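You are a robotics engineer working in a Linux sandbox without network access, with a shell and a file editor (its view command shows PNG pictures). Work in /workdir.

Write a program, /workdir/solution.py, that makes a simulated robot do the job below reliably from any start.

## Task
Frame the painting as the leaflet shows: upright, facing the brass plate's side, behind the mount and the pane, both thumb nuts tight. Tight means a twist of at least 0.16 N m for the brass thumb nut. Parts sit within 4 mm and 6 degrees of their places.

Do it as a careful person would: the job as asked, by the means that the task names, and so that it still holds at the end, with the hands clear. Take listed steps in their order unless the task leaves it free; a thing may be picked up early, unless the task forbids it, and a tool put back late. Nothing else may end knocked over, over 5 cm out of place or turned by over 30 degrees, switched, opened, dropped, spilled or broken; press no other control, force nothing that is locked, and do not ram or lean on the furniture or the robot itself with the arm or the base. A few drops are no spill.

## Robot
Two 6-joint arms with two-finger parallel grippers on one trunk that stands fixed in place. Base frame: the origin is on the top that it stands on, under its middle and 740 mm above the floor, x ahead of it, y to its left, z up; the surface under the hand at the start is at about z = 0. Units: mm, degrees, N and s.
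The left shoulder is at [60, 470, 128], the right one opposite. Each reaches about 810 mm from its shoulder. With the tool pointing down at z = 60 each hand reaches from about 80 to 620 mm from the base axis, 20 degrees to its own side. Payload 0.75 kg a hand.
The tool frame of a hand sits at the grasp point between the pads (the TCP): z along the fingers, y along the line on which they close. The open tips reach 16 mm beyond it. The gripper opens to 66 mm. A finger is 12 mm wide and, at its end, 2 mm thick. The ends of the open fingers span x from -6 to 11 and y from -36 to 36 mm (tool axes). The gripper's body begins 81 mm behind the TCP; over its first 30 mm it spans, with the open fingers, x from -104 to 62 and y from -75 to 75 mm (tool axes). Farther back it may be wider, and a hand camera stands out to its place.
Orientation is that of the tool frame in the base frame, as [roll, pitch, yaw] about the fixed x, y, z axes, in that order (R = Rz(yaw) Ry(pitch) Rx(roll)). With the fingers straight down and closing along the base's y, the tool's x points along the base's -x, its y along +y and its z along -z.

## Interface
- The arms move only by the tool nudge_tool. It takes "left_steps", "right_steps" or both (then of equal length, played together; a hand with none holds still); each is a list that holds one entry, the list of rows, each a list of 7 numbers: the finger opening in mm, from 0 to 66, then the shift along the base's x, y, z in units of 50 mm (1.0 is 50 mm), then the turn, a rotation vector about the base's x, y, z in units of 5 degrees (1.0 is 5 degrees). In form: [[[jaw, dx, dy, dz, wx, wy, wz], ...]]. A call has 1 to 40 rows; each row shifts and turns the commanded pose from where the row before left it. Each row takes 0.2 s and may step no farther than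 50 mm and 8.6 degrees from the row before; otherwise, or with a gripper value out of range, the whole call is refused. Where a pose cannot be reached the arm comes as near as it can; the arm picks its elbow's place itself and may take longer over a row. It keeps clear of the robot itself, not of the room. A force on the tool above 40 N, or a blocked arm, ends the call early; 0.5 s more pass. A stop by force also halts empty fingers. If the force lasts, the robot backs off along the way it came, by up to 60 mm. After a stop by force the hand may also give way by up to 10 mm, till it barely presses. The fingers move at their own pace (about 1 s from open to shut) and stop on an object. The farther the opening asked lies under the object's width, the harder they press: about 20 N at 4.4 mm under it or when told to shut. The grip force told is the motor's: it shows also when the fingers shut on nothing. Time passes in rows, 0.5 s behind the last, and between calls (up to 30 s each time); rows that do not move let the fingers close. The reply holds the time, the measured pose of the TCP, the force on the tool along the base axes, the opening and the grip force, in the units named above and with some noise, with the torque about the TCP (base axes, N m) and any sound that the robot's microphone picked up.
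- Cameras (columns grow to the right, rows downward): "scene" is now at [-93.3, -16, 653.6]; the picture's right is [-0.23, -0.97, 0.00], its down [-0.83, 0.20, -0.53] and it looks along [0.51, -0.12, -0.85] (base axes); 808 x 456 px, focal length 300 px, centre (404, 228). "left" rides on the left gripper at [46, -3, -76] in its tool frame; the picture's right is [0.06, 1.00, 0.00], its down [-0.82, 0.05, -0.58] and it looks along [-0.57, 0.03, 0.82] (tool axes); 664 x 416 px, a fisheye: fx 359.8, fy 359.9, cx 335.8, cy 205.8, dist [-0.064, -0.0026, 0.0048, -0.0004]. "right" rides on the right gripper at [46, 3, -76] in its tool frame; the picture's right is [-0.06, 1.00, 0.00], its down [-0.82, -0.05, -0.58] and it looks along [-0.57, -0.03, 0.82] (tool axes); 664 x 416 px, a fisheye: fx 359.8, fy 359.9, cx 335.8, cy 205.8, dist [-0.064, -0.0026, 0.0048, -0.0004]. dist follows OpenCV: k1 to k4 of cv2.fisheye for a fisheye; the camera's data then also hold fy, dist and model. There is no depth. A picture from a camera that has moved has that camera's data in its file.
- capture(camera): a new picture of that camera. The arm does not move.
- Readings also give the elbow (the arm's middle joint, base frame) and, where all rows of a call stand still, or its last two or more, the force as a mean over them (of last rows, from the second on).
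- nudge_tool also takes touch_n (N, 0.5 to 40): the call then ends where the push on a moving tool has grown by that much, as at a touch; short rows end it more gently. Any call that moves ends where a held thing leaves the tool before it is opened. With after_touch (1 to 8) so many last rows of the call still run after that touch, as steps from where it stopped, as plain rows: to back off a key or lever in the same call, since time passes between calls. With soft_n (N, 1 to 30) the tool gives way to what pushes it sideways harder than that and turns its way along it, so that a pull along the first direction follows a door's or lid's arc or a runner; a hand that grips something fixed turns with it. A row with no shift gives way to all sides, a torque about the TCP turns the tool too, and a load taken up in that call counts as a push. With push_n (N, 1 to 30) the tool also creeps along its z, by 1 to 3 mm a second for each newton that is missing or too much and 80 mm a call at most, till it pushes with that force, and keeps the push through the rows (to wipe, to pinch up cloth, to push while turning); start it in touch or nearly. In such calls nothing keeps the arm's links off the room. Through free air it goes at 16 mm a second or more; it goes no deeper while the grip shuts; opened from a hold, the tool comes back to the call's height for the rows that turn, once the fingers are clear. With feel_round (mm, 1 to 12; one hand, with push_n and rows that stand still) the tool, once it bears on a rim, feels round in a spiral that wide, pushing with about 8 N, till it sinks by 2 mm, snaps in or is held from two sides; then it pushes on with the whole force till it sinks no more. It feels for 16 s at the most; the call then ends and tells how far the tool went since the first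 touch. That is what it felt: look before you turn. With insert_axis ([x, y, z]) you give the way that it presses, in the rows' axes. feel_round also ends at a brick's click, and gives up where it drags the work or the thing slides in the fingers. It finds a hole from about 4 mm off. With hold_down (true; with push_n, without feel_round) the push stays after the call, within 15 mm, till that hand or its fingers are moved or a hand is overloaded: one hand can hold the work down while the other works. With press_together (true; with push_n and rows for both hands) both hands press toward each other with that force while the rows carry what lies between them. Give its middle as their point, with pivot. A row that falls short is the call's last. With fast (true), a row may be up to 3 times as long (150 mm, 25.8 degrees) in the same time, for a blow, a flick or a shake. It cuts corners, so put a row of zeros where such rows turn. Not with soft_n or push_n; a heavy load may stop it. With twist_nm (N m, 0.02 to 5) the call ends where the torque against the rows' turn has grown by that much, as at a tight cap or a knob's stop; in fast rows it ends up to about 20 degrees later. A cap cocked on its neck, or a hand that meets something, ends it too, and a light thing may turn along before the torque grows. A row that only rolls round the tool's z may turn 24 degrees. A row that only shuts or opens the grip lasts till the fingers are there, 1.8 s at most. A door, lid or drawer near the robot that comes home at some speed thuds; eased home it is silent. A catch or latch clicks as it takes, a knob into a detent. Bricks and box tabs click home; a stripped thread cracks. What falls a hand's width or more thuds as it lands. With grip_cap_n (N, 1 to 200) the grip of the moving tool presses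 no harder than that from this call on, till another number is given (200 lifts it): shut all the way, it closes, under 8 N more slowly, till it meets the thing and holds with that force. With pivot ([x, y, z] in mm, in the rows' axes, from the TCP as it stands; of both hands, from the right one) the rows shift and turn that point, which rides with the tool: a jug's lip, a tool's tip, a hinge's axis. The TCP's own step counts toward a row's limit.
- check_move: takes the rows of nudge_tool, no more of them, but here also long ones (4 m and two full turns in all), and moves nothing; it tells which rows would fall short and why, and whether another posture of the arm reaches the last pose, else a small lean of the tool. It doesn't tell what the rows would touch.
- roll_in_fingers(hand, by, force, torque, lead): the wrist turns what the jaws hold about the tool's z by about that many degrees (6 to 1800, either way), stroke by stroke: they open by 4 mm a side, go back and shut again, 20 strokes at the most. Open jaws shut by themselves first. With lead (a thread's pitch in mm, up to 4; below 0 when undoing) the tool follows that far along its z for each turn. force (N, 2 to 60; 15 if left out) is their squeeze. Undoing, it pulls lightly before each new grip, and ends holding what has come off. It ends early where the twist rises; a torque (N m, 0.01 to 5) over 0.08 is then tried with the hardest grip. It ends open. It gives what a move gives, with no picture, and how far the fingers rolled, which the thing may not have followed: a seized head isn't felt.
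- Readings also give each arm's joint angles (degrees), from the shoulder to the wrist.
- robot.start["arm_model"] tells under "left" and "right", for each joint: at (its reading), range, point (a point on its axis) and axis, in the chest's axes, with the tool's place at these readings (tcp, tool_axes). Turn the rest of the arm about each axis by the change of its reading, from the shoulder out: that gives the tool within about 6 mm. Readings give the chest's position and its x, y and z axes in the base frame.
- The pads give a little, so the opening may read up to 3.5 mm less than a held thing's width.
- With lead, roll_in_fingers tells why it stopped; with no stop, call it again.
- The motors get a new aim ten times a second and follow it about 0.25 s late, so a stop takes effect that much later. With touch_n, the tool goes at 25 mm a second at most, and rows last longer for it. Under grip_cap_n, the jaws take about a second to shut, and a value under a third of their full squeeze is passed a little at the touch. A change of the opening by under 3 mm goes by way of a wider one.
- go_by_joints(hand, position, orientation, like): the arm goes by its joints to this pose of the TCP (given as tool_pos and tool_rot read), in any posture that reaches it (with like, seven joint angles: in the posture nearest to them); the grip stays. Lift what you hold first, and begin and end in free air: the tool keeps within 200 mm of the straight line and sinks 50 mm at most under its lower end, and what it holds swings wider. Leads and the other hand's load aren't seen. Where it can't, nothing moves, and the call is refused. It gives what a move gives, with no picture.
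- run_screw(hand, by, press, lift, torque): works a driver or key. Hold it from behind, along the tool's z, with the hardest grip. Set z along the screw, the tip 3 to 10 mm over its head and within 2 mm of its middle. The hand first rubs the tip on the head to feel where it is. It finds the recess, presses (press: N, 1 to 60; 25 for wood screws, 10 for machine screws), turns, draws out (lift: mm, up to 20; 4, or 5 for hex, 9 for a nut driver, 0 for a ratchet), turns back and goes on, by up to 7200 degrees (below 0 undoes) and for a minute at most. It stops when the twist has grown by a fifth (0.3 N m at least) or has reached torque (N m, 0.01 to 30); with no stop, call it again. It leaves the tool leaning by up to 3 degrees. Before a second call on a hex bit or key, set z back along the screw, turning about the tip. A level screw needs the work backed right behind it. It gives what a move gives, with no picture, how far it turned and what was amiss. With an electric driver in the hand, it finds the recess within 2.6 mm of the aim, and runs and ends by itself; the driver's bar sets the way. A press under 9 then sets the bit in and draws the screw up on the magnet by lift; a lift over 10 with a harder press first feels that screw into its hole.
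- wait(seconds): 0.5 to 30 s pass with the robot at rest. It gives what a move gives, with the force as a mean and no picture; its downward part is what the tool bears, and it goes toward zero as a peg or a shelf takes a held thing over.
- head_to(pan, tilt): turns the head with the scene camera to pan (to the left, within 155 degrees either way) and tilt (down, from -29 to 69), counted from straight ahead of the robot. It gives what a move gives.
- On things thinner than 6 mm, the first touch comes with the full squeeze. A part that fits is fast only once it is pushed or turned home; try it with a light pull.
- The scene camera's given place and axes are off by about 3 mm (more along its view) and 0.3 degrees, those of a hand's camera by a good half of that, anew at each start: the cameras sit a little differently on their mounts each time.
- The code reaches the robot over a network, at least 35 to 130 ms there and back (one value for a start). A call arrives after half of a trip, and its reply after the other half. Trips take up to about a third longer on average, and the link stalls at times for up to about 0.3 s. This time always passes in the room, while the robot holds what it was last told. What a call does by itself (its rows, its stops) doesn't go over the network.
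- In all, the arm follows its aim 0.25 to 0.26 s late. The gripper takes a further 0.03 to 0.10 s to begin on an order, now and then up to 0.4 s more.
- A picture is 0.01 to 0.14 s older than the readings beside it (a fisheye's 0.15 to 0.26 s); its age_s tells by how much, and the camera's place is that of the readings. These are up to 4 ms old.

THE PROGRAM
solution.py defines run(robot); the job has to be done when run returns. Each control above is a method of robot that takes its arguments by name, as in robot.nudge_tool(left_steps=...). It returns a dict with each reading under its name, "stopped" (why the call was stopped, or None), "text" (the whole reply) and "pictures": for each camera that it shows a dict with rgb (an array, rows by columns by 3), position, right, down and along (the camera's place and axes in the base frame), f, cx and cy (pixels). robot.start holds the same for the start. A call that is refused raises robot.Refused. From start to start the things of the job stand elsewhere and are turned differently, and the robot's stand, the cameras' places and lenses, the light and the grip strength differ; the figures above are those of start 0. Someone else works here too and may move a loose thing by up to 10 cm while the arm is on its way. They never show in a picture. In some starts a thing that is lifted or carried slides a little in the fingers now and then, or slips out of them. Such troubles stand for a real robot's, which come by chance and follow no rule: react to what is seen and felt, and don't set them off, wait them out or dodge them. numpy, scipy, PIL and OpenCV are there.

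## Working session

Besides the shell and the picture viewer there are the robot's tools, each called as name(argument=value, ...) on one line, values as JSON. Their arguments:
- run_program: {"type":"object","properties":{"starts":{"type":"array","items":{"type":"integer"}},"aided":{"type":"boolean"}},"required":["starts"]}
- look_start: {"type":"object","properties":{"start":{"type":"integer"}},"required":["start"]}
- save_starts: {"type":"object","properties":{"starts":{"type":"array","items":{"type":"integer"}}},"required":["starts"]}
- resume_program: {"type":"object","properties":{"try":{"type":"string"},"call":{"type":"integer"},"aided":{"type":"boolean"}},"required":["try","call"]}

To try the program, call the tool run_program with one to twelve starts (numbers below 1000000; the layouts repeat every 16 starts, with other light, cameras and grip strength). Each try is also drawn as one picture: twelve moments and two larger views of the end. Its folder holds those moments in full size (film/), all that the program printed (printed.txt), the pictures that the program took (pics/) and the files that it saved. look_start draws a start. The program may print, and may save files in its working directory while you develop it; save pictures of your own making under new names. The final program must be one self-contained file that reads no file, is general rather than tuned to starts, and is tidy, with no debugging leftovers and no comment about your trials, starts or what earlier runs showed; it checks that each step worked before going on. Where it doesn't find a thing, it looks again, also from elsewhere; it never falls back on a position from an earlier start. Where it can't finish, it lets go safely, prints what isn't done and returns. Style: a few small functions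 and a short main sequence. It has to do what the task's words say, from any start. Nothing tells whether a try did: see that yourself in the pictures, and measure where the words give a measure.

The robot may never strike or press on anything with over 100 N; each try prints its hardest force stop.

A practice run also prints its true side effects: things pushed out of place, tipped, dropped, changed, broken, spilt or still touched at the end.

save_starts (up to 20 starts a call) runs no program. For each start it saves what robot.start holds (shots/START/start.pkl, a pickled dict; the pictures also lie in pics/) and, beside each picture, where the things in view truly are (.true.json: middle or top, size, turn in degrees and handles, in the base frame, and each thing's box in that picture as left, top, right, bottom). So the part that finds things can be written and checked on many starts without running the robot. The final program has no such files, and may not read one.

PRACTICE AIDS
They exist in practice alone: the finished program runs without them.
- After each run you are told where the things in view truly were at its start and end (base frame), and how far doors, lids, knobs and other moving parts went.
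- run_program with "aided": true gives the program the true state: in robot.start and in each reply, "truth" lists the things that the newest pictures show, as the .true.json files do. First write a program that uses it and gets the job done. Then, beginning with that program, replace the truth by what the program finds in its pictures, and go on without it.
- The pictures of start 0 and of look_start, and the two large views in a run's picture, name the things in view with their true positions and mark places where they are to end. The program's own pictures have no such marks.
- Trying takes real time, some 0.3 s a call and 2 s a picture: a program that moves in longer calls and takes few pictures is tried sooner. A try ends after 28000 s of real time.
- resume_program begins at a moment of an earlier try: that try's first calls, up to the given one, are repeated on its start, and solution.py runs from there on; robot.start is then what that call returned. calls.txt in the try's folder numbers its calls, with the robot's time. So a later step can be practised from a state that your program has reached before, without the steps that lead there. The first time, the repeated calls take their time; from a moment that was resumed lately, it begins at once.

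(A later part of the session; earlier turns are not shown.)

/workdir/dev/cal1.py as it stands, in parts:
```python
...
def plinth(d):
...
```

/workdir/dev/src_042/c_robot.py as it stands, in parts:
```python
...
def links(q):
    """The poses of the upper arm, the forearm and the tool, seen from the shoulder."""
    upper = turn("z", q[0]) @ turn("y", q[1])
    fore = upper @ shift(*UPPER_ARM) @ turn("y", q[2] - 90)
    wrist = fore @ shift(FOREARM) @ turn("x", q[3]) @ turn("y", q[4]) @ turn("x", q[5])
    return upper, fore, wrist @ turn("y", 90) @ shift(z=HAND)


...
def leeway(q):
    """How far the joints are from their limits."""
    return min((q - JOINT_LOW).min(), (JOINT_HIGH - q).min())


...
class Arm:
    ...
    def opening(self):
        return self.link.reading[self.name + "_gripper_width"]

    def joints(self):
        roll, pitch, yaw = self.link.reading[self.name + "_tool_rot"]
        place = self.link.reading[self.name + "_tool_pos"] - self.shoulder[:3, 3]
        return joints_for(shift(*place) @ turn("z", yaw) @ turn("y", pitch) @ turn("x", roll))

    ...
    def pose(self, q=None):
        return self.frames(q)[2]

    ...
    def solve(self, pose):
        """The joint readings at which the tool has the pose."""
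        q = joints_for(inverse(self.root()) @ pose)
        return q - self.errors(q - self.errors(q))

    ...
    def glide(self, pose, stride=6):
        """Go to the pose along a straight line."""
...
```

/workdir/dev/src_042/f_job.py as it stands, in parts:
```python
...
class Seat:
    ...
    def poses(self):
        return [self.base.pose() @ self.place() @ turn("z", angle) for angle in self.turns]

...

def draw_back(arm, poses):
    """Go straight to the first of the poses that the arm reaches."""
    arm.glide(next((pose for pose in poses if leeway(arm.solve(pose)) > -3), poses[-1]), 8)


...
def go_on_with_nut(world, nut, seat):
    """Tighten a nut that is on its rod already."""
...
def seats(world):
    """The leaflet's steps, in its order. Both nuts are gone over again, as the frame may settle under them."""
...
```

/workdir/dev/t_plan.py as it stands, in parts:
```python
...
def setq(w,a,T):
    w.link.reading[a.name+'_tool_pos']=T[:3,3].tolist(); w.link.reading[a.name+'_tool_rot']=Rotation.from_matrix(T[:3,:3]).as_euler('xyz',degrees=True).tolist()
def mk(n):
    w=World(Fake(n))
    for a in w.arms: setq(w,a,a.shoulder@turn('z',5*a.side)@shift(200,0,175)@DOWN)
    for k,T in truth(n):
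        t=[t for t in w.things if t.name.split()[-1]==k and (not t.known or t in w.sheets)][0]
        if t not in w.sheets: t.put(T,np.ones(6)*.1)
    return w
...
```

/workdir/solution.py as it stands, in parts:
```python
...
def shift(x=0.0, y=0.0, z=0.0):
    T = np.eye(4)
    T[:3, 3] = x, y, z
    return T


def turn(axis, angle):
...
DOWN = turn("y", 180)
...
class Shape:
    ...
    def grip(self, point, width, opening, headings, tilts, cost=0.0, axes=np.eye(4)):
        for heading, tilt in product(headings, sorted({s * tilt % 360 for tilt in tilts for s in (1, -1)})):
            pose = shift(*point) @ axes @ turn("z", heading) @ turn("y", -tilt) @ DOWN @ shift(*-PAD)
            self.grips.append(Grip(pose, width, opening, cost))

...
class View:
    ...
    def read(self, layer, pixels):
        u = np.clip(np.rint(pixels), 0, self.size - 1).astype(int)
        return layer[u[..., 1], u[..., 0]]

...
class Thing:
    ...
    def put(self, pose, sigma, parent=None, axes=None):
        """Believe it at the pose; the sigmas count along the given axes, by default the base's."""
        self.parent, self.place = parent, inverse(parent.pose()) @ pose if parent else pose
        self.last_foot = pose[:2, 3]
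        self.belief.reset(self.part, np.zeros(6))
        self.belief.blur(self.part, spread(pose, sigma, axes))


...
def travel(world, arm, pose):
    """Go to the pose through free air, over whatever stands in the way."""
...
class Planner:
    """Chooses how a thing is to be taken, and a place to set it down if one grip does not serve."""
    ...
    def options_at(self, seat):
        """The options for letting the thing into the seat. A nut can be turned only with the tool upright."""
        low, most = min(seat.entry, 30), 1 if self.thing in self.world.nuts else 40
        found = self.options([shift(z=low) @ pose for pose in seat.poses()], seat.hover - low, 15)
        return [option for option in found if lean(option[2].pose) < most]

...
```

run_program(starts=[339,348,349,350,351,352,353,354,355,356,357,358])

```text
start 339: the program ran to its end; ended at 2087 s after 1016 calls; force stops 10, the hardest at 44 N; side effects: none; picture: runs/042_start339/film.png
truly, at the start (base frame, mm): grooved frame side middle [203.0, -187.0, 52.0], turned 155.0 degrees; grooved frame side middle [126.0, -151.0, 52.0], turned 17.0 degrees; wheat field painting middle [167.0, 294.0, 65.0], turned -121.0 degrees; cream window mount middle [261.0, 237.0, 65.0], turned -121.0 degrees; clear pane middle [214.0, 265.0, 65.0], turned -121.0 degrees; frame top rail middle [346.0, -315.0, 11.0], turned 105.0 degrees; brass thumb nut middle [201.0, -321.0, 11.0], turned -80.0 degrees; brass thumb nut middle [191.0, -397.0, 11.0], turned 104.0 degrees; slate plinth middle [280.0, 0.0, 83.0], turned -90.0 degrees; leaflet middle [524.0, -235.0, 133.0], turned -89.0 degrees; slotted block middle [214.0, 265.0, 15.0], turned -121.0 degrees
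truly, at the end (base frame, mm): grooved frame side middle [278.0, -83.0, 88.0], turned -91.0 degrees; grooved frame side middle [279.0, 82.0, 88.0], turned 89.0 degrees; wheat field painting middle [289.0, -2.0, 87.0], turned -90.0 degrees; cream window mount middle [279.0, 0.0, 87.0], turned -90.0 degrees; clear pane middle [269.0, 0.0, 87.0], turned -90.0 degrees; frame top rail middle [279.0, -2.0, 145.0], turned -90.0 degrees; brass thumb nut middle [278.0, -87.0, 166.0], turned -102.0 degrees; brass thumb nut middle [279.0, 85.0, 166.0], turned -144.0 degrees; slotted block middle [214.0, 265.0, 15.0], turned -121.0 degrees; leaflet middle [524.0, -235.0, 133.0], turned -89.0 degrees
left thumb nut: the right arm was stopped in row 1 (right hand): the force on the tool passed its limit at 40 N (the readings are from after the stop); the commanded pose is now the measured one
left thumb nut: the right arm was stopped in row 1 (right hand): the force on the tool passed its limit at 40 N (the readings are from after the stop); the commanded pose is now the measured one
left thumb nut: the right arm was stopped in row 1 (right hand): the force on the tool passed its limit at 40 N (the readings are from after the stop); the commanded pose is now the measured one
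left thumb nut: the right arm was stopped in row 1 (right hand): the force on the tool passed its limit at 40 N (the readings are from after the stop); the commanded pose is now the measured one
left thumb nut: the right arm was stopped in row 1 (right hand): the force on the tool passed its limit at 41 N (the readings are from after the stop); the commanded pose is now the measured one
left thumb nut: the right arm was stopped in row 1 (right hand): the force on the tool passed its limit at 40 N (the readings are from after the stop); the commanded pose is now the measured one
left thumb nut: the right arm was stopped in row 1 (right hand): the force on the tool passed its limit at 40 N (the readings are from after the stop); the commanded pose is now the measured one
left thumb nut: the right arm was stopped in row 1 (right hand): the force on the tool passed its limit at 40 N (the readings are from after the stop); the commanded pose is now the measured one
left thumb nut: the right arm was stopped in row 1 (right hand): the force on the tool passed its limit at 40 N (the readings are from after the stop); the commanded pose is now the measured one
left thumb nut: the right arm was stopped in row 1 (right hand): the force on the tool passed its limit at 44 N (the readings are from after the stop); the commanded pose is now the measured one
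left thumb nut: the right arm was stopped in row 7 (right hand): the held thing left the tool; the commanded pose is now the measured one
left thumb nut: the thumb nut is not where it was
left thumb nut: the fingers do not hold the thumb nut
The painting is framed.

start 348: the program ran to its end; ended at 1442 s after 697 calls; force stops 0; side effects: none; picture: runs/042_start348/film.png
truly, at the start (base frame, mm): grooved frame side middle [109.0, -153.0, 52.0], turned -22.0 degrees; grooved frame side middle [247.0, -226.0, 52.0], turned -16.0 degrees; wheat field painting middle [166.0, 230.0, 65.0], turned -53.0 degrees; cream window mount middle [254.0, 296.0, 65.0], turned -53.0 degrees; clear pane middle [210.0, 263.0, 65.0], turned -53.0 degrees; frame top rail middle [356.0, -351.0, 11.0], turned 57.0 degrees; brass thumb nut middle [157.0, -235.0, 11.0], turned -72.0 degrees; brass thumb nut middle [235.0, -374.0, 11.0], turned -9.0 degrees; slate plinth middle [280.0, 0.0, 83.0], turned -90.0 degrees; slotted block middle [210.0, 263.0, 15.0], turned -53.0 degrees; leaflet middle [559.0, -348.0, 133.0], turned -91.0 degrees
truly, at the end (base frame, mm): grooved frame side middle [278.0, 83.0, 88.0], turned 92.0 degrees; grooved frame side middle [279.0, -83.0, 88.0], turned -91.0 degrees; wheat field painting middle [288.0, -1.0, 87.0], turned -90.0 degrees; cream window mount middle [278.0, 0.0, 87.0], turned -90.0 degrees; clear pane middle [269.0, -1.0, 87.0], turned -90.0 degrees; frame top rail middle [278.0, 0.0, 145.0], turned 90.0 degrees; brass thumb nut middle [279.0, -86.0, 166.0], turned -107.0 degrees; brass thumb nut middle [278.0, 86.0, 166.0], turned -83.0 degrees; slotted block middle [210.0, 263.0, 15.0], turned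 -53.0 degrees; leaflet middle [559.0, -348.0, 133.0], turned -91.0 degrees
The painting is framed.

start 349: the program ran to its end; ended at 1519 s after 782 calls; force stops 0; side effects: none; picture: runs/042_start349/film.png
truly, at the start (base frame, mm): grooved frame side middle [143.0, -132.0, 52.0], turned -167.0 degrees; grooved frame side middle [159.0, -237.0, 52.0], turned 113.0 degrees; wheat field painting middle [312.0, 360.0, 65.0], turned -119.0 degrees; cream window mount middle [408.0, 306.0, 65.0], turned -119.0 degrees; clear pane middle [360.0, 333.0, 65.0], turned -119.0 degrees; frame top rail middle [301.0, -187.0, 11.0], turned -78.0 degrees; brass thumb nut middle [285.0, -359.0, 11.0], turned -91.0 degrees; brass thumb nut middle [250.0, -503.0, 11.0], turned 119.0 degrees; slate plinth middle [230.0, 50.0, 83.0], turned -90.0 degrees; slotted block middle [360.0, 333.0, 15.0], turned -119.0 degrees; leaflet middle [510.0, -326.0, 133.0], turned -91.0 degrees
truly, at the end (base frame, mm): grooved frame side middle [229.0, 133.0, 88.0], turned 91.0 degrees; grooved frame side middle [229.0, -32.0, 88.0], turned -90.0 degrees; wheat field painting middle [239.0, 51.0, 87.0], turned -90.0 degrees; cream window mount middle [229.0, 51.0, 87.0], turned -90.0 degrees; clear pane middle [220.0, 50.0, 87.0], turned -90.0 degrees; frame top rail middle [229.0, 51.0, 145.0], turned 90.0 degrees; brass thumb nut middle [229.0, -35.0, 166.0], turned -116.0 degrees; brass thumb nut middle [229.0, 137.0, 166.0], turned 19.0 degrees; slotted block middle [361.0, 332.0, 15.0], turned -119.0 degrees; leaflet middle [510.0, -326.0, 133.0], turned -91.0 degrees
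The painting is framed.

start 350: the program ran to its end; ended at 1446 s after 713 calls; force stops 0; side effects: none; picture: runs/042_start350/film.png
truly, at the start (base frame, mm): grooved frame side middle [173.0, -84.0, 52.0], turned -5.0 degrees; grooved frame side middle [180.0, -235.0, 52.0], turned 56.0 degrees; wheat field painting middle [164.0, 305.0, 65.0], turned -98.0 degrees; cream window mount middle [273.0, 289.0, 65.0], turned -98.0 degrees; clear pane middle [219.0, 297.0, 65.0], turned -98.0 degrees; frame top rail middle [299.0, -253.0, 11.0], turned 71.0 degrees; brass thumb nut middle [147.0, -367.0, 11.0], turned -129.0 degrees; brass thumb nut middle [357.0, -404.0, 11.0], turned -93.0 degrees; slate plinth middle [280.0, 0.0, 83.0], turned -90.0 degrees; slotted block middle [219.0, 297.0, 15.0], turned -98.0 degrees; leaflet middle [498.0, -391.0, 133.0], turned -91.0 degrees
truly, at the end (base frame, mm): grooved frame side middle [283.0, 78.0, 88.0], turned 90.0 degrees; grooved frame side middle [279.0, -87.0, 88.0], turned -93.0 degrees; wheat field painting middle [291.0, -5.0, 87.0], turned -91.0 degrees; cream window mount middle [281.0, -4.0, 87.0], turned -91.0 degrees; clear pane middle [271.0, -4.0, 87.0], turned -91.0 degrees; frame top rail middle [281.0, -5.0, 145.0], turned 89.0 degrees; brass thumb nut middle [283.0, 82.0, 166.0], turned -159.0 degrees; brass thumb nut middle [279.0, -90.0, 166.0], turned 172.0 degrees; leaflet middle [498.0, -391.0, 133.0], turned -91.0 degrees; slotted block middle [219.0, 297.0, 15.0], turned -98.0 degrees
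left side: the side is not where it was
The painting is framed.

start 351: the program ran to its end; ended at 1538 s after 779 calls; force stops 0; side effects: none; picture: runs/042_start351/film.png
truly, at the start (base frame, mm): grooved frame side middle [233.0, -210.0, 52.0], turned 99.0 degrees; grooved frame side middle [155.0, -297.0, 52.0], turned 8.0 degrees; wheat field painting middle [98.0, 265.0, 65.0], turned -83.0 degrees; cream window mount middle [207.0, 278.0, 65.0], turned -83.0 degrees; clear pane middle [153.0, 271.0, 65.0], turned -83.0 degrees; frame top rail middle [339.0, -258.0, 11.0], turned -103.0 degrees; brass thumb nut middle [192.0, -373.0, 11.0], turned -59.0 degrees; brass thumb nut middle [293.0, -501.0, 11.0], turned -4.0 degrees; slate plinth middle [280.0, 0.0, 83.0], turned -90.0 degrees; slotted block middle [153.0, 271.0, 15.0], turned -83.0 degrees; leaflet middle [547.0, -361.0, 133.0], turned -93.0 degrees
truly, at the end (base frame, mm): grooved frame side middle [280.0, 84.0, 88.0], turned 92.0 degrees; grooved frame side middle [280.0, -82.0, 88.0], turned -92.0 degrees; wheat field painting middle [290.0, 0.0, 87.0], turned -90.0 degrees; cream window mount middle [280.0, 2.0, 87.0], turned -90.0 degrees; clear pane middle [271.0, 0.0, 87.0], turned -90.0 degrees; frame top rail middle [280.0, 1.0, 145.0], turned -90.0 degrees; brass thumb nut middle [280.0, 87.0, 166.0], turned 174.0 degrees; brass thumb nut middle [280.0, -85.0, 166.0], turned 27.0 degrees; slotted block middle [153.0, 272.0, 15.0], turned -83.0 degrees; leaflet middle [547.0, -361.0, 133.0], turned -93.0 degrees
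right thumb nut: the thumb nut is not where it was
left thumb nut: the right hand does not get to the thumb nut
The painting is framed.

start 352: the program ran to its end; ended at 1424 s after 720 calls; force stops 0; side effects: none; picture: runs/042_start352/film.png
truly, at the start (base frame, mm): grooved frame side middle [234.0, -77.0, 52.0], turned 4.0 degrees; grooved frame side middle [134.0, -86.0, 52.0], turned 125.0 degrees; wheat field painting middle [362.0, 295.0, 65.0], turned -112.0 degrees; cream window mount middle [464.0, 254.0, 65.0], turned -112.0 degrees; clear pane middle [413.0, 274.0, 65.0], turned -112.0 degrees; frame top rail middle [257.0, -374.0, 11.0], turned -5.0 degrees; brass thumb nut middle [165.0, -209.0, 11.0], turned -72.0 degrees; brass thumb nut middle [366.0, -454.0, 11.0], turned 168.0 degrees; slate plinth middle [330.0, 50.0, 83.0], turned -90.0 degrees; slotted block middle [413.0, 274.0, 15.0], turned -112.0 degrees; leaflet middle [597.0, -237.0, 133.0], turned -98.0 degrees
truly, at the end (base frame, mm): grooved frame side middle [329.0, 129.0, 88.0], turned 90.0 degrees; grooved frame side middle [324.0, -36.0, 88.0], turned -93.0 degrees; wheat field painting middle [336.0, 46.0, 87.0], turned -92.0 degrees; cream window mount middle [327.0, 46.0, 87.0], turned -92.0 degrees; clear pane middle [317.0, 46.0, 87.0], turned -92.0 degrees; frame top rail middle [326.0, 46.0, 145.0], turned -92.0 degrees; brass thumb nut middle [329.0, 133.0, 166.0], turned -104.0 degrees; brass thumb nut middle [324.0, -39.0, 166.0], turned 27.0 degrees; slotted block middle [413.0, 274.0, 15.0], turned -112.0 degrees
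The painting is framed.

start 353: the program ran to its end; ended at 1553 s after 754 calls; force stops 0; side effects: none; picture: runs/042_start353/film.png
truly, at the start (base frame, mm): grooved frame side middle [160.0, -70.0, 52.0], turned 175.0 degrees; grooved frame side middle [278.0, -171.0, 52.0], turned 43.0 degrees; wheat field painting middle [266.0, 307.0, 65.0], turned -67.0 degrees; cream window mount middle [367.0, 350.0, 65.0], turned -67.0 degrees; clear pane middle [317.0, 329.0, 65.0], turned -67.0 degrees; frame top rail middle [179.0, 80.0, 11.0], turned -105.0 degrees; brass thumb nut middle [275.0, -288.0, 11.0], turned -116.0 degrees; brass thumb nut middle [360.0, -423.0, 11.0], turned -131.0 degrees; slate plinth middle [330.0, 100.0, 83.0], turned -90.0 degrees; slotted block middle [317.0, 329.0, 15.0], turned -67.0 degrees; leaflet middle [546.0, -280.0, 133.0], turned -106.0 degrees
truly, at the end (base frame, mm): grooved frame side middle [330.0, 179.0, 88.0], turned 88.0 degrees; grooved frame side middle [323.0, 15.0, 88.0], turned -94.0 degrees; wheat field painting middle [337.0, 96.0, 87.0], turned -92.0 degrees; cream window mount middle [327.0, 96.0, 87.0], turned -92.0 degrees; clear pane middle [317.0, 97.0, 87.0], turned -92.0 degrees; frame top rail middle [327.0, 97.0, 145.0], turned -92.0 degrees; brass thumb nut middle [330.0, 184.0, 166.0], turned -158.0 degrees; brass thumb nut middle [323.0, 12.0, 166.0], turned 68.0 degrees; slotted block middle [317.0, 329.0, 15.0], turned -67.0 degrees; leaflet middle [546.0, -280.0, 133.0], turned -106.0 degrees
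right side: the right arm was stopped in row 7 (right hand): the held thing left the tool; the commanded pose is now the measured one
The painting is framed.

start 354: the program ran to its end; ended at 1421 s after 697 calls; force stops 0; side effects: none; picture: runs/042_start354/film.png
truly, at the start (base frame, mm): grooved frame side middle [284.0, -225.0, 52.0], turned 1.0 degrees; grooved frame side middle [300.0, -342.0, 52.0], turned 12.0 degrees; wheat field painting middle [230.0, 229.0, 65.0], turned -53.0 degrees; cream window mount middle [318.0, 295.0, 65.0], turned -53.0 degrees; clear pane middle [274.0, 262.0, 65.0], turned -53.0 degrees; frame top rail middle [390.0, -292.0, 11.0], turned -76.0 degrees; brass thumb nut middle [182.0, -265.0, 11.0], turned -16.0 degrees; brass thumb nut middle [234.0, -396.0, 11.0], turned -86.0 degrees; slate plinth middle [330.0, -50.0, 83.0], turned -90.0 degrees; slotted block middle [274.0, 262.0, 15.0], turned -53.0 degrees; leaflet middle [603.0, -388.0, 133.0], turned -95.0 degrees
truly, at the end (base frame, mm): grooved frame side middle [329.0, 38.0, 88.0], turned 92.0 degrees; grooved frame side middle [332.0, -128.0, 88.0], turned -91.0 degrees; wheat field painting middle [340.0, -46.0, 87.0], turned -89.0 degrees; cream window mount middle [330.0, -46.0, 87.0], turned -89.0 degrees; clear pane middle [322.0, -45.0, 87.0], turned -89.0 degrees; frame top rail middle [330.0, -45.0, 145.0], turned -89.0 degrees; brass thumb nut middle [332.0, -131.0, 166.0], turned -13.0 degrees; brass thumb nut middle [329.0, 41.0, 166.0], turned 134.0 degrees; slotted block middle [274.0, 262.0, 15.0], turned -53.0 degrees; leaflet middle [603.0, -388.0, 133.0], turned -95.0 degrees
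The painting is framed.

start 355: the program ran to its end; ended at 1438 s after 699 calls; force stops 0; side effects: none; picture: runs/042_start355/film.png
truly, at the start (base frame, mm): grooved frame side middle [203.0, -187.0, 52.0], turned 155.0 degrees; grooved frame side middle [126.0, -151.0, 52.0], turned 17.0 degrees; wheat field painting middle [167.0, 294.0, 65.0], turned -121.0 degrees; cream window mount middle [261.0, 237.0, 65.0], turned -121.0 degrees; clear pane middle [214.0, 265.0, 65.0], turned -121.0 degrees; frame top rail middle [346.0, -315.0, 11.0], turned 105.0 degrees; brass thumb nut middle [201.0, -321.0, 11.0], turned -80.0 degrees; brass thumb nut middle [191.0, -397.0, 11.0], turned 104.0 degrees; slate plinth middle [280.0, 0.0, 83.0], turned -90.0 degrees; leaflet middle [525.0, -235.0, 133.0], turned -89.0 degrees; slotted block middle [214.0, 265.0, 15.0], turned -121.0 degrees
truly, at the end (base frame, mm): grooved frame side middle [280.0, -83.0, 88.0], turned -91.0 degrees; grooved frame side middle [281.0, 83.0, 88.0], turned 91.0 degrees; wheat field painting middle [290.0, 1.0, 87.0], turned -90.0 degrees; cream window mount middle [281.0, 1.0, 87.0], turned -90.0 degrees; clear pane middle [272.0, 0.0, 87.0], turned -90.0 degrees; frame top rail middle [281.0, 0.0, 145.0], turned -90.0 degrees; brass thumb nut middle [280.0, -86.0, 166.0], turned -106.0 degrees; brass thumb nut middle [281.0, 86.0, 166.0], turned -41.0 degrees; slotted block middle [214.0, 265.0, 15.0], turned -121.0 degrees; leaflet middle [525.0, -235.0, 133.0], turned -89.0 degrees
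The painting is framed.

start 356: the program ran to its end; ended at 1611 s after 773 calls; force stops 0; side effects: none; picture: runs/042_start356/film.png
truly, at the start (base frame, mm): grooved frame side middle [334.0, -135.0, 52.0], turned 27.0 degrees; grooved frame side middle [294.0, -72.0, 52.0], turned 1.0 degrees; wheat field painting middle [412.0, 351.0, 65.0], turned -97.0 degrees; cream window mount middle [521.0, 337.0, 65.0], turned -97.0 degrees; clear pane middle [466.0, 344.0, 65.0], turned -97.0 degrees; frame top rail middle [388.0, -320.0, 11.0], turned -57.0 degrees; brass thumb nut middle [387.0, -130.0, 11.0], turned -38.0 degrees; brass thumb nut middle [212.0, -339.0, 11.0], turned 173.0 degrees; slate plinth middle [330.0, 100.0, 83.0], turned -90.0 degrees; slotted block middle [466.0, 344.0, 15.0], turned -97.0 degrees; leaflet middle [589.0, -239.0, 133.0], turned -89.0 degrees
truly, at the end (base frame, mm): grooved frame side middle [328.0, 177.0, 88.0], turned 89.0 degrees; grooved frame side middle [324.0, 12.0, 88.0], turned -91.0 degrees; wheat field painting middle [336.0, 95.0, 87.0], turned -91.0 degrees; cream window mount middle [326.0, 95.0, 87.0], turned -91.0 degrees; clear pane middle [317.0, 95.0, 87.0], turned -91.0 degrees; frame top rail middle [326.0, 94.0, 145.0], turned 89.0 degrees; brass thumb nut middle [324.0, 9.0, 166.0], turned 18.0 degrees; brass thumb nut middle [328.0, 180.0, 166.0], turned 11.0 degrees; slotted block middle [466.0, 344.0, 15.0], turned -97.0 degrees
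The painting is framed.

start 357: the program ran to its end; ended at 1907 s after 834 calls; force stops 0; side effects: none; picture: runs/042_start357/film.png
truly, at the start (base frame, mm): grooved frame side middle [196.0, -71.0, 52.0], turned -19.0 degrees; grooved frame side middle [119.0, -69.0, 52.0], turned 17.0 degrees; wheat field painting middle [209.0, 314.0, 65.0], turned -83.0 degrees; cream window mount middle [318.0, 326.0, 65.0], turned -83.0 degrees; clear pane middle [264.0, 320.0, 65.0], turned -83.0 degrees; frame top rail middle [394.0, -237.0, 11.0], turned 90.0 degrees; brass thumb nut middle [335.0, -177.0, 11.0], turned 82.0 degrees; brass thumb nut middle [331.0, -314.0, 11.0], turned 78.0 degrees; slate plinth middle [330.0, 100.0, 83.0], turned -90.0 degrees; slotted block middle [264.0, 320.0, 15.0], turned -83.0 degrees; leaflet middle [584.0, -268.0, 133.0], turned -78.0 degrees
truly, at the end (base frame, mm): grooved frame side middle [337.0, 10.0, 88.0], turned -89.0 degrees; grooved frame side middle [330.0, 175.0, 88.0], turned 94.0 degrees; wheat field painting middle [343.0, 94.0, 87.0], turned -87.0 degrees; cream window mount middle [334.0, 94.0, 87.0], turned -87.0 degrees; clear pane middle [324.0, 93.0, 87.0], turned -87.0 degrees; frame top rail middle [334.0, 92.0, 145.0], turned 93.0 degrees; brass thumb nut middle [338.0, 7.0, 166.0], turned -48.0 degrees; brass thumb nut middle [330.0, 178.0, 166.0], turned 130.0 degrees; slotted block middle [264.0, 320.0, 15.0], turned -83.0 degrees; leaflet middle [584.0, -268.0, 133.0], turned -78.0 degrees
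right thumb nut: the left arm was stopped in row 13 (left hand): the held thing left the tool; the commanded pose is now the measured one
right thumb nut's last turn: the left arm does not reach
right thumb nut's last turn: the left arm does not reach
right thumb nut's last turn: the left arm does not reach
right thumb nut's last turn: the left arm does not reach
right thumb nut's last turn: the left arm does not reach
right thumb nut's last turn: the left arm does not reach
right thumb nut's last turn: the left arm does not reach
right thumb nut's last turn: the left arm does not reach
right thumb nut's last turn: the left arm does not reach
right thumb nut's last turn: the left arm does not reach
right thumb nut's last turn: the left arm does not reach
right thumb nut's last turn: the left arm does not reach
right thumb nut's last turn: the left arm does not reach
right thumb nut's last turn: the left arm does not reach
right thumb nut's last turn: the left arm does not reach
right thumb nut's last turn: the left arm does not reach
Not done: right thumb nut's last turn, left thumb nut's last turn.

start 358: the program ran to its end; ended at 1572 s after 739 calls; force stops 0; side effects: none; picture: runs/042_start358/film.png
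truly, at the start (base frame, mm): grooved frame side middle [167.0, 50.0, 52.0], turned -55.0 degrees; grooved frame side middle [142.0, -76.0, 52.0], turned 122.0 degrees; wheat field painting middle [340.0, 364.0, 65.0], turned -93.0 degrees; cream window mount middle [450.0, 357.0, 65.0], turned -93.0 degrees; clear pane middle [395.0, 361.0, 65.0], turned -93.0 degrees; frame top rail middle [369.0, -136.0, 11.0], turned 80.0 degrees; brass thumb nut middle [325.0, -276.0, 11.0], turned 31.0 degrees; brass thumb nut middle [215.0, -340.0, 11.0], turned -113.0 degrees; slate plinth middle [280.0, 100.0, 83.0], turned -90.0 degrees; slotted block middle [395.0, 361.0, 15.0], turned -93.0 degrees; leaflet middle [566.0, -252.0, 133.0], turned -89.0 degrees
truly, at the end (base frame, mm): grooved frame side middle [273.0, 17.0, 88.0], turned -94.0 degrees; grooved frame side middle [281.0, 181.0, 88.0], turned 89.0 degrees; wheat field painting middle [286.0, 98.0, 87.0], turned -93.0 degrees; cream window mount middle [277.0, 98.0, 87.0], turned -93.0 degrees; clear pane middle [268.0, 99.0, 87.0], turned -93.0 degrees; frame top rail middle [277.0, 98.0, 145.0], turned 87.0 degrees; brass thumb nut middle [273.0, 13.0, 166.0], turned 177.0 degrees; brass thumb nut middle [281.0, 185.0, 166.0], turned -93.0 degrees; slotted block middle [395.0, 361.0, 15.0], turned -93.0 degrees; leaflet middle [566.0, -252.0, 133.0], turned -89.0 degrees
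top rail: the top rail is not where it was
The painting is framed.
```

```bash
cd /workdir && sed -n 168,264p src/c_robot.py && sed -n 45,90p src/e_motion.py && sed -n 147,295p src/f_job.py; tail -32 runs/042_start357/calls.txt | tr '\n' ';'
```

```text
    def lag(self, q, direction):
        """How far weight and friction leave each joint from its command after a turn in the direction."""
        shoulder, elbow = self.load(q)
        friction = np.array([0.1, 0.1 + 0.85 * max(shoulder, 0.2), 0.4, 0.09, 0.12, 0.1])
        return np.array([0, 1.15 * shoulder, 0.5 * elbow, 0, 0, 0]) - direction * friction

    def at_ease(self):
        """The command under which the arm stays where it is and presses on nothing."""
        return self.joints() - self.lag(self.joints(), 0)

    def rows_to(self, command, stride):
        """Rows that carry the command on along a straight line in joint space."""
        rough = [links(q)[2] for q in np.linspace(self.command, command, 9)]
        steps = np.array([untwist(inverse(a) @ b) for a, b in zip(rough, rough[1:])])
        count = 1 + int(8 * max(norm(steps[:, :3], axis=1).max() / stride, norm(steps[:, 3:], axis=1).max() / 7.5))
        poses = [links(q)[2] for q in np.linspace(self.command, command, count + 1)]
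        self.command = command
        return [np.r_[self.jaw, (b - a)[:3, 3] / 50, untwist(b @ inverse(a))[3:] / 5].tolist()
                for a, b in zip(poses, poses[1:])]

    def send(self, rows, **stops):
        """Play the rows and come to rest. Tells whether a stop on torque ended them."""
        rows = rows + [[float(self.jaw), 0, 0, 0, 0, 0, 0]] * 2
        for first in range(0, len(rows), 40):
            steps = {self.name + "_steps": [rows[first:first + 40]]}
            stopped = self.link.call("nudge_tool", **steps, **stops)["stopped"]
            if stopped:
                self.command, self.in_step = self.at_ease(), False
                if stops and "torque" in stopped:
                    return True
                raise Trouble(f"the {self.name} arm was {stopped}")
        return False

    def regain_step(self):
        """A stop or a pose out of reach changes the command; in free air, tell it to the robot outright again."""
        if self.in_step and abs(self.joints() - self.command)[[0, 3, 4]].max() < 1.5:
            return
        tool = self.shoulder @ links(self.command)[2]
        with suppress(Trouble):  # refused here, it is done at the next chance
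            self.link.call("go_by_joints", hand=self.name, position=tool[:3, 3].tolist(),
                           orientation=Rotation.from_matrix(tool[:3, :3]).as_euler("xyz", degrees=True).tolist(),
                           like=list(self.link.reading[self.name + "_joint angles"]))
            self.in_step = True

    def drive(self, way, stride=30):
        """Go through the joint angles, leading each joint by its lag."""
        rows, last = [], self.joints()
        for q in way:
            moving = abs(q - last) > 0.04
            rows += self.rows_to(np.where(moving, q - self.lag(q, np.sign(q - last)), self.command), stride)
            last = np.where(moving, q, last)
        self.belief.reset(self.play, np.full(6, 0.05))
        self.send(rows)

    def glide(self, pose, stride=6):
        """Go to the pose along a straight line."""
        start = self.pose()
        step = untwist(inverse(start) @ pose)
        count = 1 + int(max(norm(step[:3]) / stride, norm(step[3:]) / 5))
        way = [self.solve(start @ twist(step * k / count)) for k in range(count + 1)]
        if min(map(leeway, way)) < min(-4.5, leeway(way[0])) or abs(np.diff(way, axis=0)).max() > 20:
            raise Trouble(f"the {self.name} arm does not reach")
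        self.drive(way[1:], 3 * stride)

    def swung(self, q, drop):
        """The joints with the tool lowered by the shoulder alone, which hardly moves it sideways."""
        return q + (0, degrees(drop / norm(links(q)[2][:2, 3])), 0, 0, 0, 0)

    def miss(self, pose, points):
        """How far points of the tool are from their places at the pose; height counts little."""
        tool = self.pose()
        gaps = (apply(tool, points) - apply(pose, points)) * (1, 1, 0.35)
        return hypot(norm(gaps, axis=1).max(), 0.4 * norm(untwist(inverse(pose) @ tool)[3:]))

    def settle(self, pose, points, tolerance):
        """In free air, aim at the pose till the tool is there. What it misses by shows the command's drift."""
        goal = self.solve(pose)
        for tries in range(10):
            if self.miss(pose, points) < tolerance * max(1, 0.5 + tries / 8):
                return
            start = self.joints()
            wanted = abs(goal - start) > (0.04, 0.2, 0.25, 0.04, 0.04, 0.04)
            self.drive([np.where(wanted, goal, start)], 10)
            self.command = self.command + wanted * np.clip(self.joints() - goal, -0.6, 0.6) / (3.5 + tries / 2)

    def roll(self, angle, pace, slide=(0, 0, 0), **stops):
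        """Turn the tool about its own axis, by the pace a row. Tells whether a stop on torque ended it."""
        count, tool = int(abs(angle) / pace) + 1, links(self.command)[2]
        self.command = joints_for(shift(*slide) @ tool @ turn("z", angle))
        row = np.r_[self.jaw, np.divide(slide, 50 * count), tool[:3, 2] * angle / (5 * count)]
        return self.send([row.tolist()] * count, **stops)

    def set_jaw(self, opening):
        self.jaw = opening
        self.send([[float(opening), 0, 0, 0, 0, 0, 0]])


def travel(world, arm, pose):
    """Go to the pose through free air, over whatever stands in the way."""
    arm.regain_step()
    room, start, goal = Room(world, arm), arm.joints(), arm.solve(pose)
    if leeway(goal) < -4:
        raise Trouble(f"the {arm.name} arm does not reach")
    opening = max(arm.jaw, arm.opening())
    ends = [(arm.pose(q)[:3, 3], 0.7 * room.clearance(q, opening)) for q in (start, goal)]

    def shortfall(way):
        steps = [q for a, b in zip([start] + way, way) for q in np.linspace(a, b, 2 + int(abs(b - a).max() / 3))]
        return max(min([32] + [free + 0.2 * norm(arm.pose(q)[:3, 3] - at) for at, free in ends])
                   - room.clearance(q, opening) for q in steps)

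    def over(height, pull):
        return [raised(arm, q, height - drop, pull * (drop == 0))
                for q, drop in ((start, 140), (start, 70), (start, 0), (goal, 0), (goal, 70), (goal, 140))]

    options = []
    for height, pull in ((0, 0), (110, 0), (180, 0), (250, 0), (310, 0), (310, 100), (360, 0), (360, 130), (330, 300)):
        way = over(height, pull) + [goal]
        options.append((shortfall(way), way))
        if options[-1][0] <= 0:
            break
    worst, way = min(options, key=first_item)
    if worst > 18:
        raise Trouble(f"the {arm.name} arm has no free way")
    arm.drive(way)
    arm.regain_step()


def tuck(world, arm):
    """Put the arm where it is in nobody's way."""
    pose = arm.shoulder @ turn("z", 5 * arm.side) @ shift(200, 0, 175) @ DOWN
    if norm((pose - arm.pose())[:3, 3]) > 40:
        travel(world, arm, pose)


def clear_view(world):
    """Before anything is known: draw both arms up, in and aside."""
    for arm in world.arms:
        arm.regain_step()
        arm.jaw, q = 66, arm.joints()
        arm.drive([raised(arm, q, 290, 0), raised(arm, q, 305, 500)])
        tuck(world, arm)

def post_watcher(world, arm, seat):
    """Bring the other hand's camera to where it sees the part enter."""
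    other, = [each for each in world.arms if each is not arm]
    target = apply(seat.poses()[0], (0, 0, seat.entry + 10))
    facing = yaw_of(seat.base.pose()) - other.bearing(target)
    stances = [(distance, tilt, 0, facing - other.side * aside)
               for distance in (290, 330, 380) for aside in (35, 50, 20, 65) for tilt in (36, 46)]
    return [other] if go_and_face(world, other, target, stances) else [world.head]


def line_up(world, thing, base, mouth, cameras):
    """Hold the thing just above mouth(), a place on the base, and see that it is there."""
    arm = thing.parent

    def aim():
        return arm.pose(arm.swung(arm.solve(tool_for(thing, mouth())), -STANDOFF))

    arm.glide(aim())
    for _ in range(4):
        arm.settle(aim(), tips_of(thing), 1)
        views = watch(world, thing, cameras)
        if not (world.frame_seen if base is world.plinth else world.track(views, base, spread(base.pose(), NUDGED))):
            raise Trouble(f"the {base.name} is not where it was")
        if arm.miss(aim(), tips_of(thing)) < 1.3:
            return


def enter(world, thing, seat, above, cameras):
    """Let the held thing's lower end into its guides; lift it and aim again where it lands on them."""
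    arm = thing.parent
    stretch = 0.15 if thing in world.sheets else 0.9  # by so much it gets away from the shoulder on its way down
    lead = -stretch * turn("z", arm.joints()[0])[:2, 0]
    for _ in range(8):
        line_up(world, thing, seat.base, lambda: shift(*lead) @ above(seat.entry), cameras)
        for _ in range(3):
            if seat.gap(thing)[1] > seat.entry - 3.2:
                arm.drive([arm.swung(arm.joints(), seat.gap(thing)[1] - seat.entry + BITE)], 3)
        watch(world, thing, cameras)
        aside, height = seat.gap(thing)
        if aside < 4 and height < seat.entry - 2.6:
            return
        lead += np.clip((above(0) - thing.pose())[:2, 3] / 4, -0.6, 0.6)
        arm.drive([arm.swung(arm.joints(), -14)], 5)
        watch(world, thing, cameras)
    raise Trouble(f"the {thing.name} does not enter")


def lower(world, thing, seat, above, cameras):
    """Slide the thing down its guides, as far as the fingers have room."""
    behind = thing in world.sheets[1:] and seat.base is world.plinth
    for height in np.linspace(seat.entry - 2 * BITE, 11 if behind else 1, 2 + int(seat.entry / 36)):
        thing.parent.glide(tool_for(thing, above(height) @ shift(seat.outward)))
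        watch(world, thing, cameras)
        if seat.gap(thing)[1] > height + 7:
            raise Trouble(f"the {thing.name} sticks in its guides")


def insert(world, thing, seat, number):
    arm = thing.parent

    def above(height):
        return shift(z=height) @ seat.poses()[number]

    travel(world, arm, tool_for(thing, above(seat.hover)))
    cameras = post_watcher(world, arm, seat) + [arm]
    watch(world, thing, cameras)
    enter(world, thing, seat, above, cameras)
    if thing in world.nuts:
        tighten(world, arm, thing, seat, cameras)
    else:
        lower(world, thing, seat, above, cameras[:1])
        thing.put(above(0) @ shift(seat.outward / 2), IN_GUIDES, seat.base)
    leave(world, arm, thing, seat, cameras)


def is_seen(world, thing, cameras):
    return world.track(world.look(cameras, thing), thing, spread(thing.pose(), SETTLED))


def leave(world, arm, thing, seat, cameras):
    """Let go of the thing and see whether it sits in its seat."""
    let_go(arm, 7 if thing in world.sheets else thing.grip.opening)
    seat.done = is_seen(world, thing, cameras) and seat.holds(thing)


def look_again(world, thing, seat):
    """See from both sides whether a part sits in its seat after all, and forget it if it is not there."""
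    seen = False
    for arm, other in (world.arms, world.arms[::-1]):
        seen |= is_seen(world, thing, post_watcher(world, arm, seat) + [world.head])
        tuck(world, other)
    seat.done = seen and seat.holds(thing) and thing not in world.nuts
    if not seen:
        thing.forget()


def over_nut(arm, nut, height):
    """The tool upright on the nut's axis, with the pads so far above its middle."""
    pose = level(arm.pose()) @ turn("x", 180)
    pose[:3, 3] = apply(nut.pose(), (0, 0, NUT_HEIGHT / 2 + PAD[2] + height))
    return pose


def grip_nut_afresh(world, arm, nut, cameras):
    """Open, lift the fingers off the rail, wind the wrist back and shut on the nut again."""
    arm.send(arm.rows_to(arm.at_ease(), 10))
    arm.set_jaw(44)
    arm.glide(over_nut(arm, nut, 9))
    arm.regain_step()
    arm.roll(-150 - arm.command[5], 23)
    world.belief.blur(world.plinth.part, spread(world.plinth.pose(), NUDGED) / 16)
    world.belief.blur(nut.part, np.diag([0, 0, 0.5, 0, 0, 0]))
    views = world.look(cameras, nut)
    if not (world.frame_seen and world.track(views, nut, spread(nut.pose(), (1, 1, 2, 0, 0, 0)))):
        if world.frame_seen and not has_its_colours(views[-1], nut):
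            nut.forget()
        raise Trouble("the thumb nut is not seen on its rod")
    arm.settle(over_nut(arm, nut, 0.5), [PAD * (0, 0, 1)], 0.75)
    arm.set_jaw(0)


def tighten(world, arm, nut, seat, cameras):
    """Run the nut down in long strokes; once it bears on the rail, turn it slowly up to the torque, twice."""
    nut.put(shift(z=max(seat.gap(nut)[1], 0)) @ seat.poses()[0], ON_ROD, seat.base)
    home, stops = nut.pose()[:2, 3], int(seat.holds(nut))
    for _ in range(20):
        grip_nut_afresh(world, arm, nut, cameras)
        if stops and seat.holds(nut):
            stopped = arm.roll(56, 1.5, twist_nm=TIGHT)
        else:
            keep_in_place = np.clip(home - nut.pose()[:2, 3], -3, 3)
            stopped = arm.roll(146 - arm.command[5], 8, (*keep_in_place, -0.8), twist_nm=SNUG)
        stops = stops + 1 if stopped and seat.holds(nut) else 0
        if stops == 3:
            arm.roll(8, 1.5)  # a stop takes the wrist back a little
            return
    raise Trouble("the thumb nut does not get tight")


def go_on_with_nut(world, nut, seat):
    """Tighten a nut that is on its rod already."""
    for _, arm, grip, number in Planner(world, nut).options_at(seat)[:1]:
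        nut.grip, arm.jaw = grip, grip.opening
        travel(world, arm, shift(z=seat.entry + 24) @ seat.poses()[number] @ grip.pose)
        cameras = post_watcher(world, arm, seat) + [arm]
        tighten(world, arm, nut, seat, cameras)
        leave(world, arm, nut, seat, cameras)


803 1807.8 s capture;804 1815.2 s nudge_tool;805 1817.8 s head_to;806 1817.8 s capture;807 1824.4 s nudge_tool;808 1824.5 s capture;809 1824.6 s capture;810 1831.8 s nudge_tool;811 1838.2 s nudge_tool;812 1838.3 s capture;813 1838.4 s capture;814 1845.8 s nudge_tool;815 1848.3 s head_to;816 1848.3 s capture;817 1854.9 s nudge_tool;818 1855.0 s capture;819 1855.1 s capture;820 1862.2 s nudge_tool;821 1868.7 s nudge_tool;822 1868.8 s capture;823 1868.9 s capture;824 1876.3 s nudge_tool;825 1878.8 s head_to;826 1878.9 s capture;827 1885.4 s nudge_tool;828 1885.5 s capture;829 1885.6 s capture;830 1892.8 s nudge_tool;831 1899.3 s nudge_tool;832 1899.4 s capture;833 1899.5 s capture;834 1906.9 s nudge_tool;
```

View /workdir/runs/042_start357/film.png

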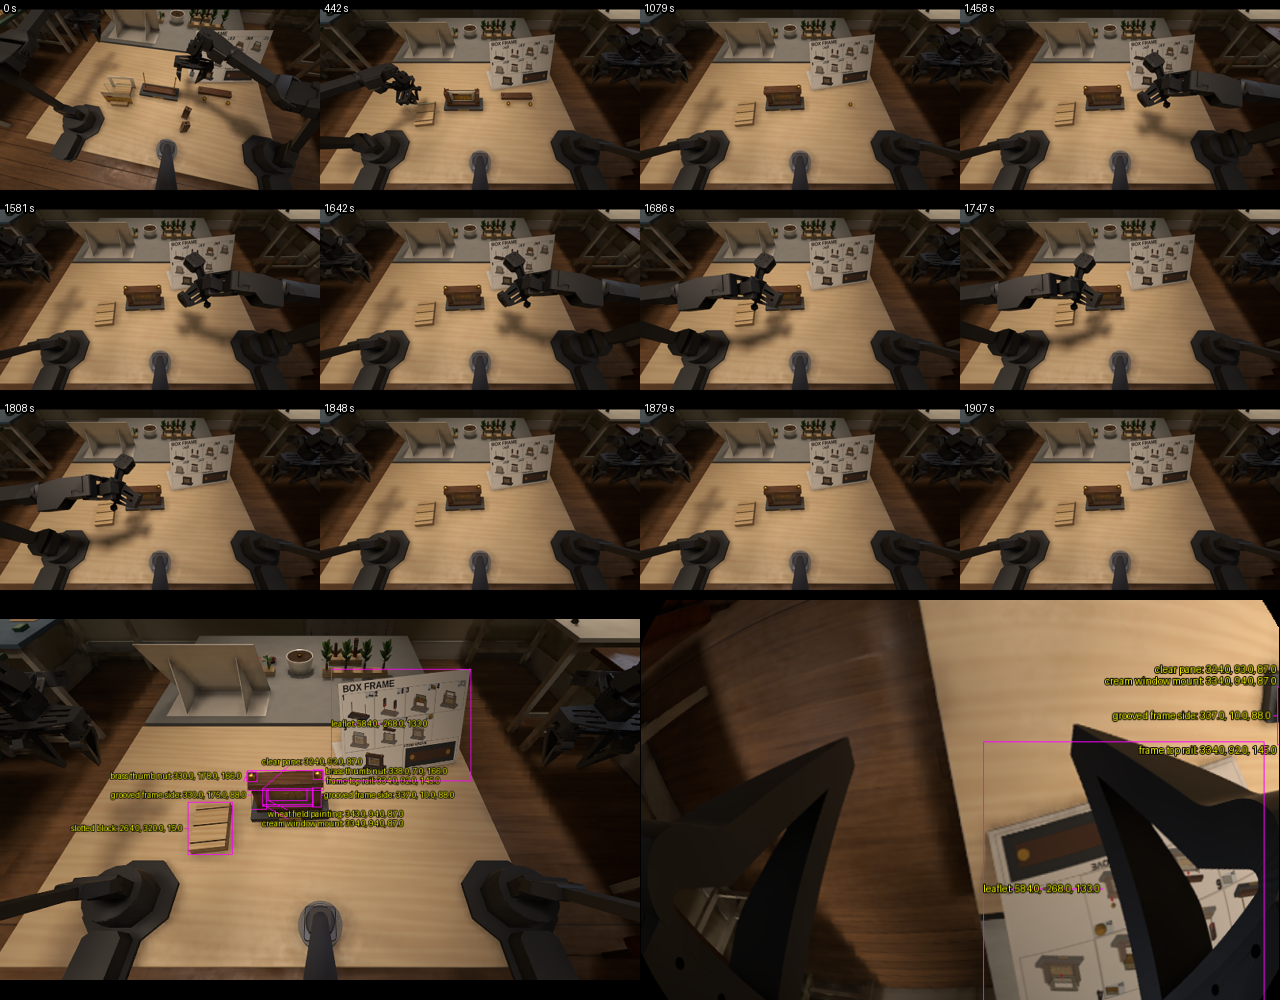

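View /workdir/runs/042_start339/film.png

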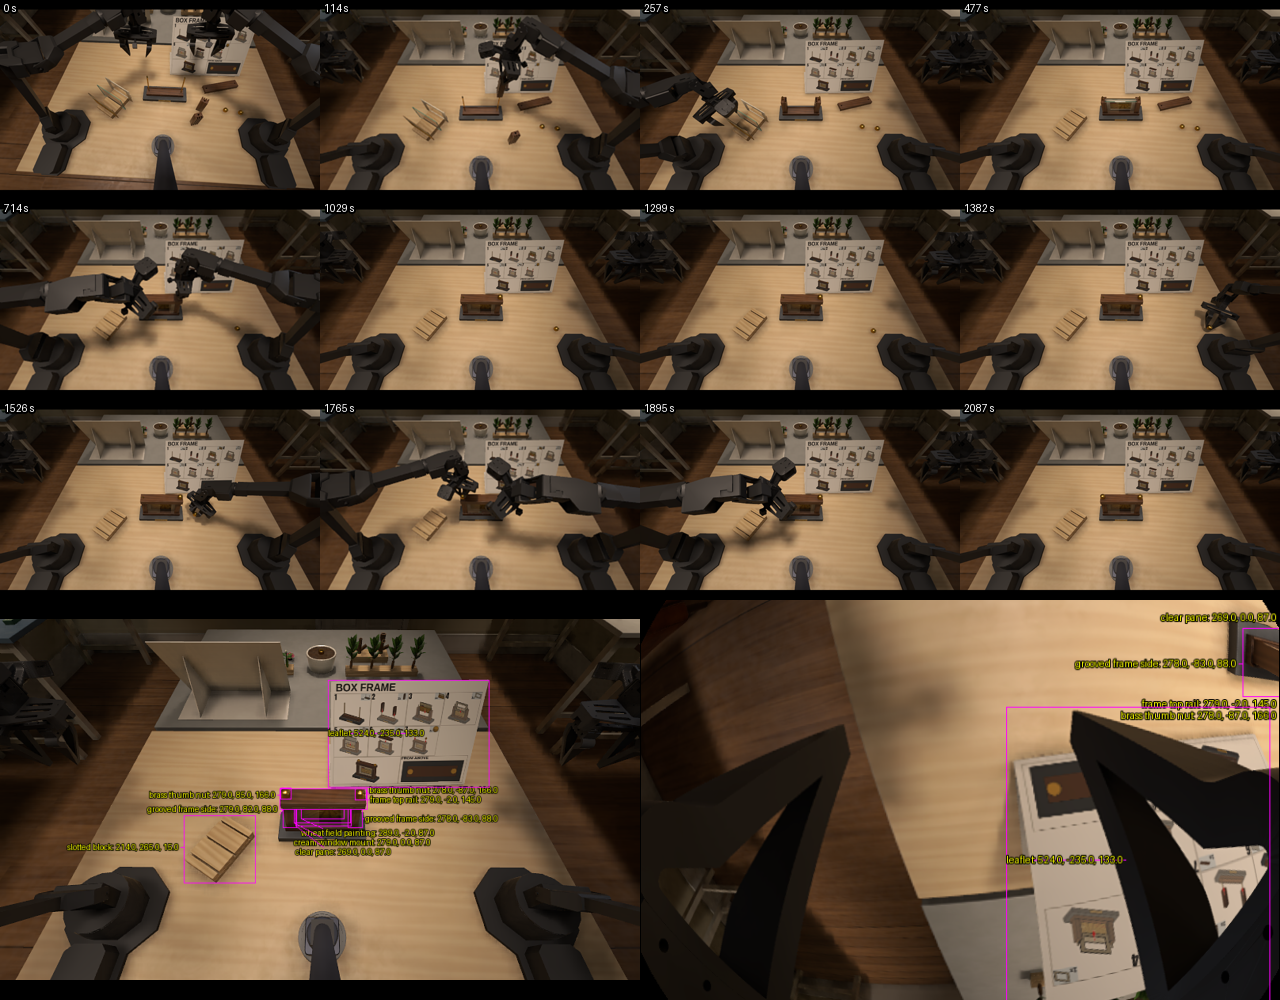

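```bash
cd /workdir && cp solution.py dev/solution_042.py && python3 - <<'EOF'
p='src/f_job.py'; s=open(p).read()
old='''def draw_back(arm, poses):
    """Go straight to the first of the poses that the arm reaches."""
    arm.glide(next((pose for pose in poses if leeway(arm.solve(pose)) > -3), poses[-1]), 8)
'''
new='''def first_in_reach(arm, poses):
    return next((pose for pose in poses if leeway(arm.solve(pose)) > -3), poses[-1])


def draw_back(arm, poses):
    arm.glide(first_in_reach(arm, poses), 8)
'''
assert old in s; s=s.replace(old,new)
old='''        travel(world, arm, shift(z=seat.entry + 24) @ seat.poses()[number] @ grip.pose)
'''
new='''        above = [shift(z=seat.entry + more) @ seat.poses()[number] @ grip.pose for more in range(24, 11, -2)]
        travel(world, arm, first_in_reach(arm, above))
'''
assert old in s; s=s.replace(old,new)
open(p,'w').write(s)
EOF
dev/build.sh final
cat > dev/t_reach.py <<'EOF'
from t_plan import *
for dx,dy in ((4,-8),(8,-12),(12,-16),(16,-14),(22,-14)):
    w=mk(5); S=seats(w); w.plinth.put(shift(dx,dy)@w.plinth.pose(),np.ones(6))
    for s,p in zip(S[:8],w.sides+w.sheets+[w.rail]+w.nuts): p.put(s.poses()[0],np.ones(6),w.plinth)
    def call(control,**k):
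        for a in w.arms:
            if a.name+'_steps' in k: setq(w,a,a.shoulder@links(a.command)[2]); w.link.reading[a.name+'_gripper_width']=a.jaw or 24
        return dict(w.link.reading,stopped='torque' if 'twist_nm' in k else None)
    w.link.call=call; w.look=lambda *a,**k:[0]; w.track=lambda *a:True; w.frame_seen=True
    for a in w.arms: a.lag=lambda q,d:np.zeros(6); setq(w,a,a.shoulder@turn('z',5*a.side)@shift(200,0,175)@DOWN); a.command=a.joints()
    seat=S[8]; o=Planner(w,w.nuts[0]).options_at(seat)
    if not o: print(dx,dy,'no option'); continue
    _,arm,g,n=o[0]; print(dx,dy,arm.name,seat.entry,seat.hover,[round(leeway(arm.solve(shift(z=seat.entry+m)@seat.poses()[n]@g.pose)),1) for m in range(24,9,-2)],end=' ')
    try: go_on_with_nut(w,w.nuts[0],seat); print(seat.done)
    except Trouble as e: print(e)
EOF
cd dev; OMP_NUM_THREADS=1 timeout 60 python3 t_reach.py; cd ..; awk '$2>1025 && $2<1095' runs/042_start339/calls.txt | sed 's/ s / /;s/nudge_tool/n/' | tr '\n' ';'; sed -n 33,37p src/c_robot.py
```

```text
1985 solution.py
4 -8 left 10.0 23.0 [np.float64(-1.2), np.float64(1.3), np.float64(3.3), np.float64(5.0), np.float64(6.4), np.float64(7.8), np.float64(9.0), np.float64(10.1)] True
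8 -12 no option
12 -16 no option
16 -14 no option
22 -14 no option
523 1027.7 n;524 1028.7 head_to;525 1028.8 capture;526 1040.4 n;527 1040.4 capture;528 1045.6 n;529 1045.6 capture;530 1048.1 n;531 1049.3 n;532 1050.5 n;533 1051.6 n;534 1052.8 n;535 1054.0 n;536 1055.1 n;537 1056.2 n;538 1057.5 n;539 1059.7 n;540 1060.5 go_by_joints;541 1064.7 n;542 1065.8 head_to;543 1065.8 capture;544 1077.0 n;545 1077.0 capture;546 1081.6 n;547 1081.7 capture;548 1084.2 n;549 1085.5 n;550 1086.6 n;551 1087.8 n;552 1089.0 n;553 1090.2 n;554 1091.3 n;555 1092.5 n;556 1093.7 n;557 1094.8 n;def leeway(q):
    """How far the joints are from their limits."""
    return min((q - JOINT_LOW).min(), (JOINT_HIGH - q).min())
```

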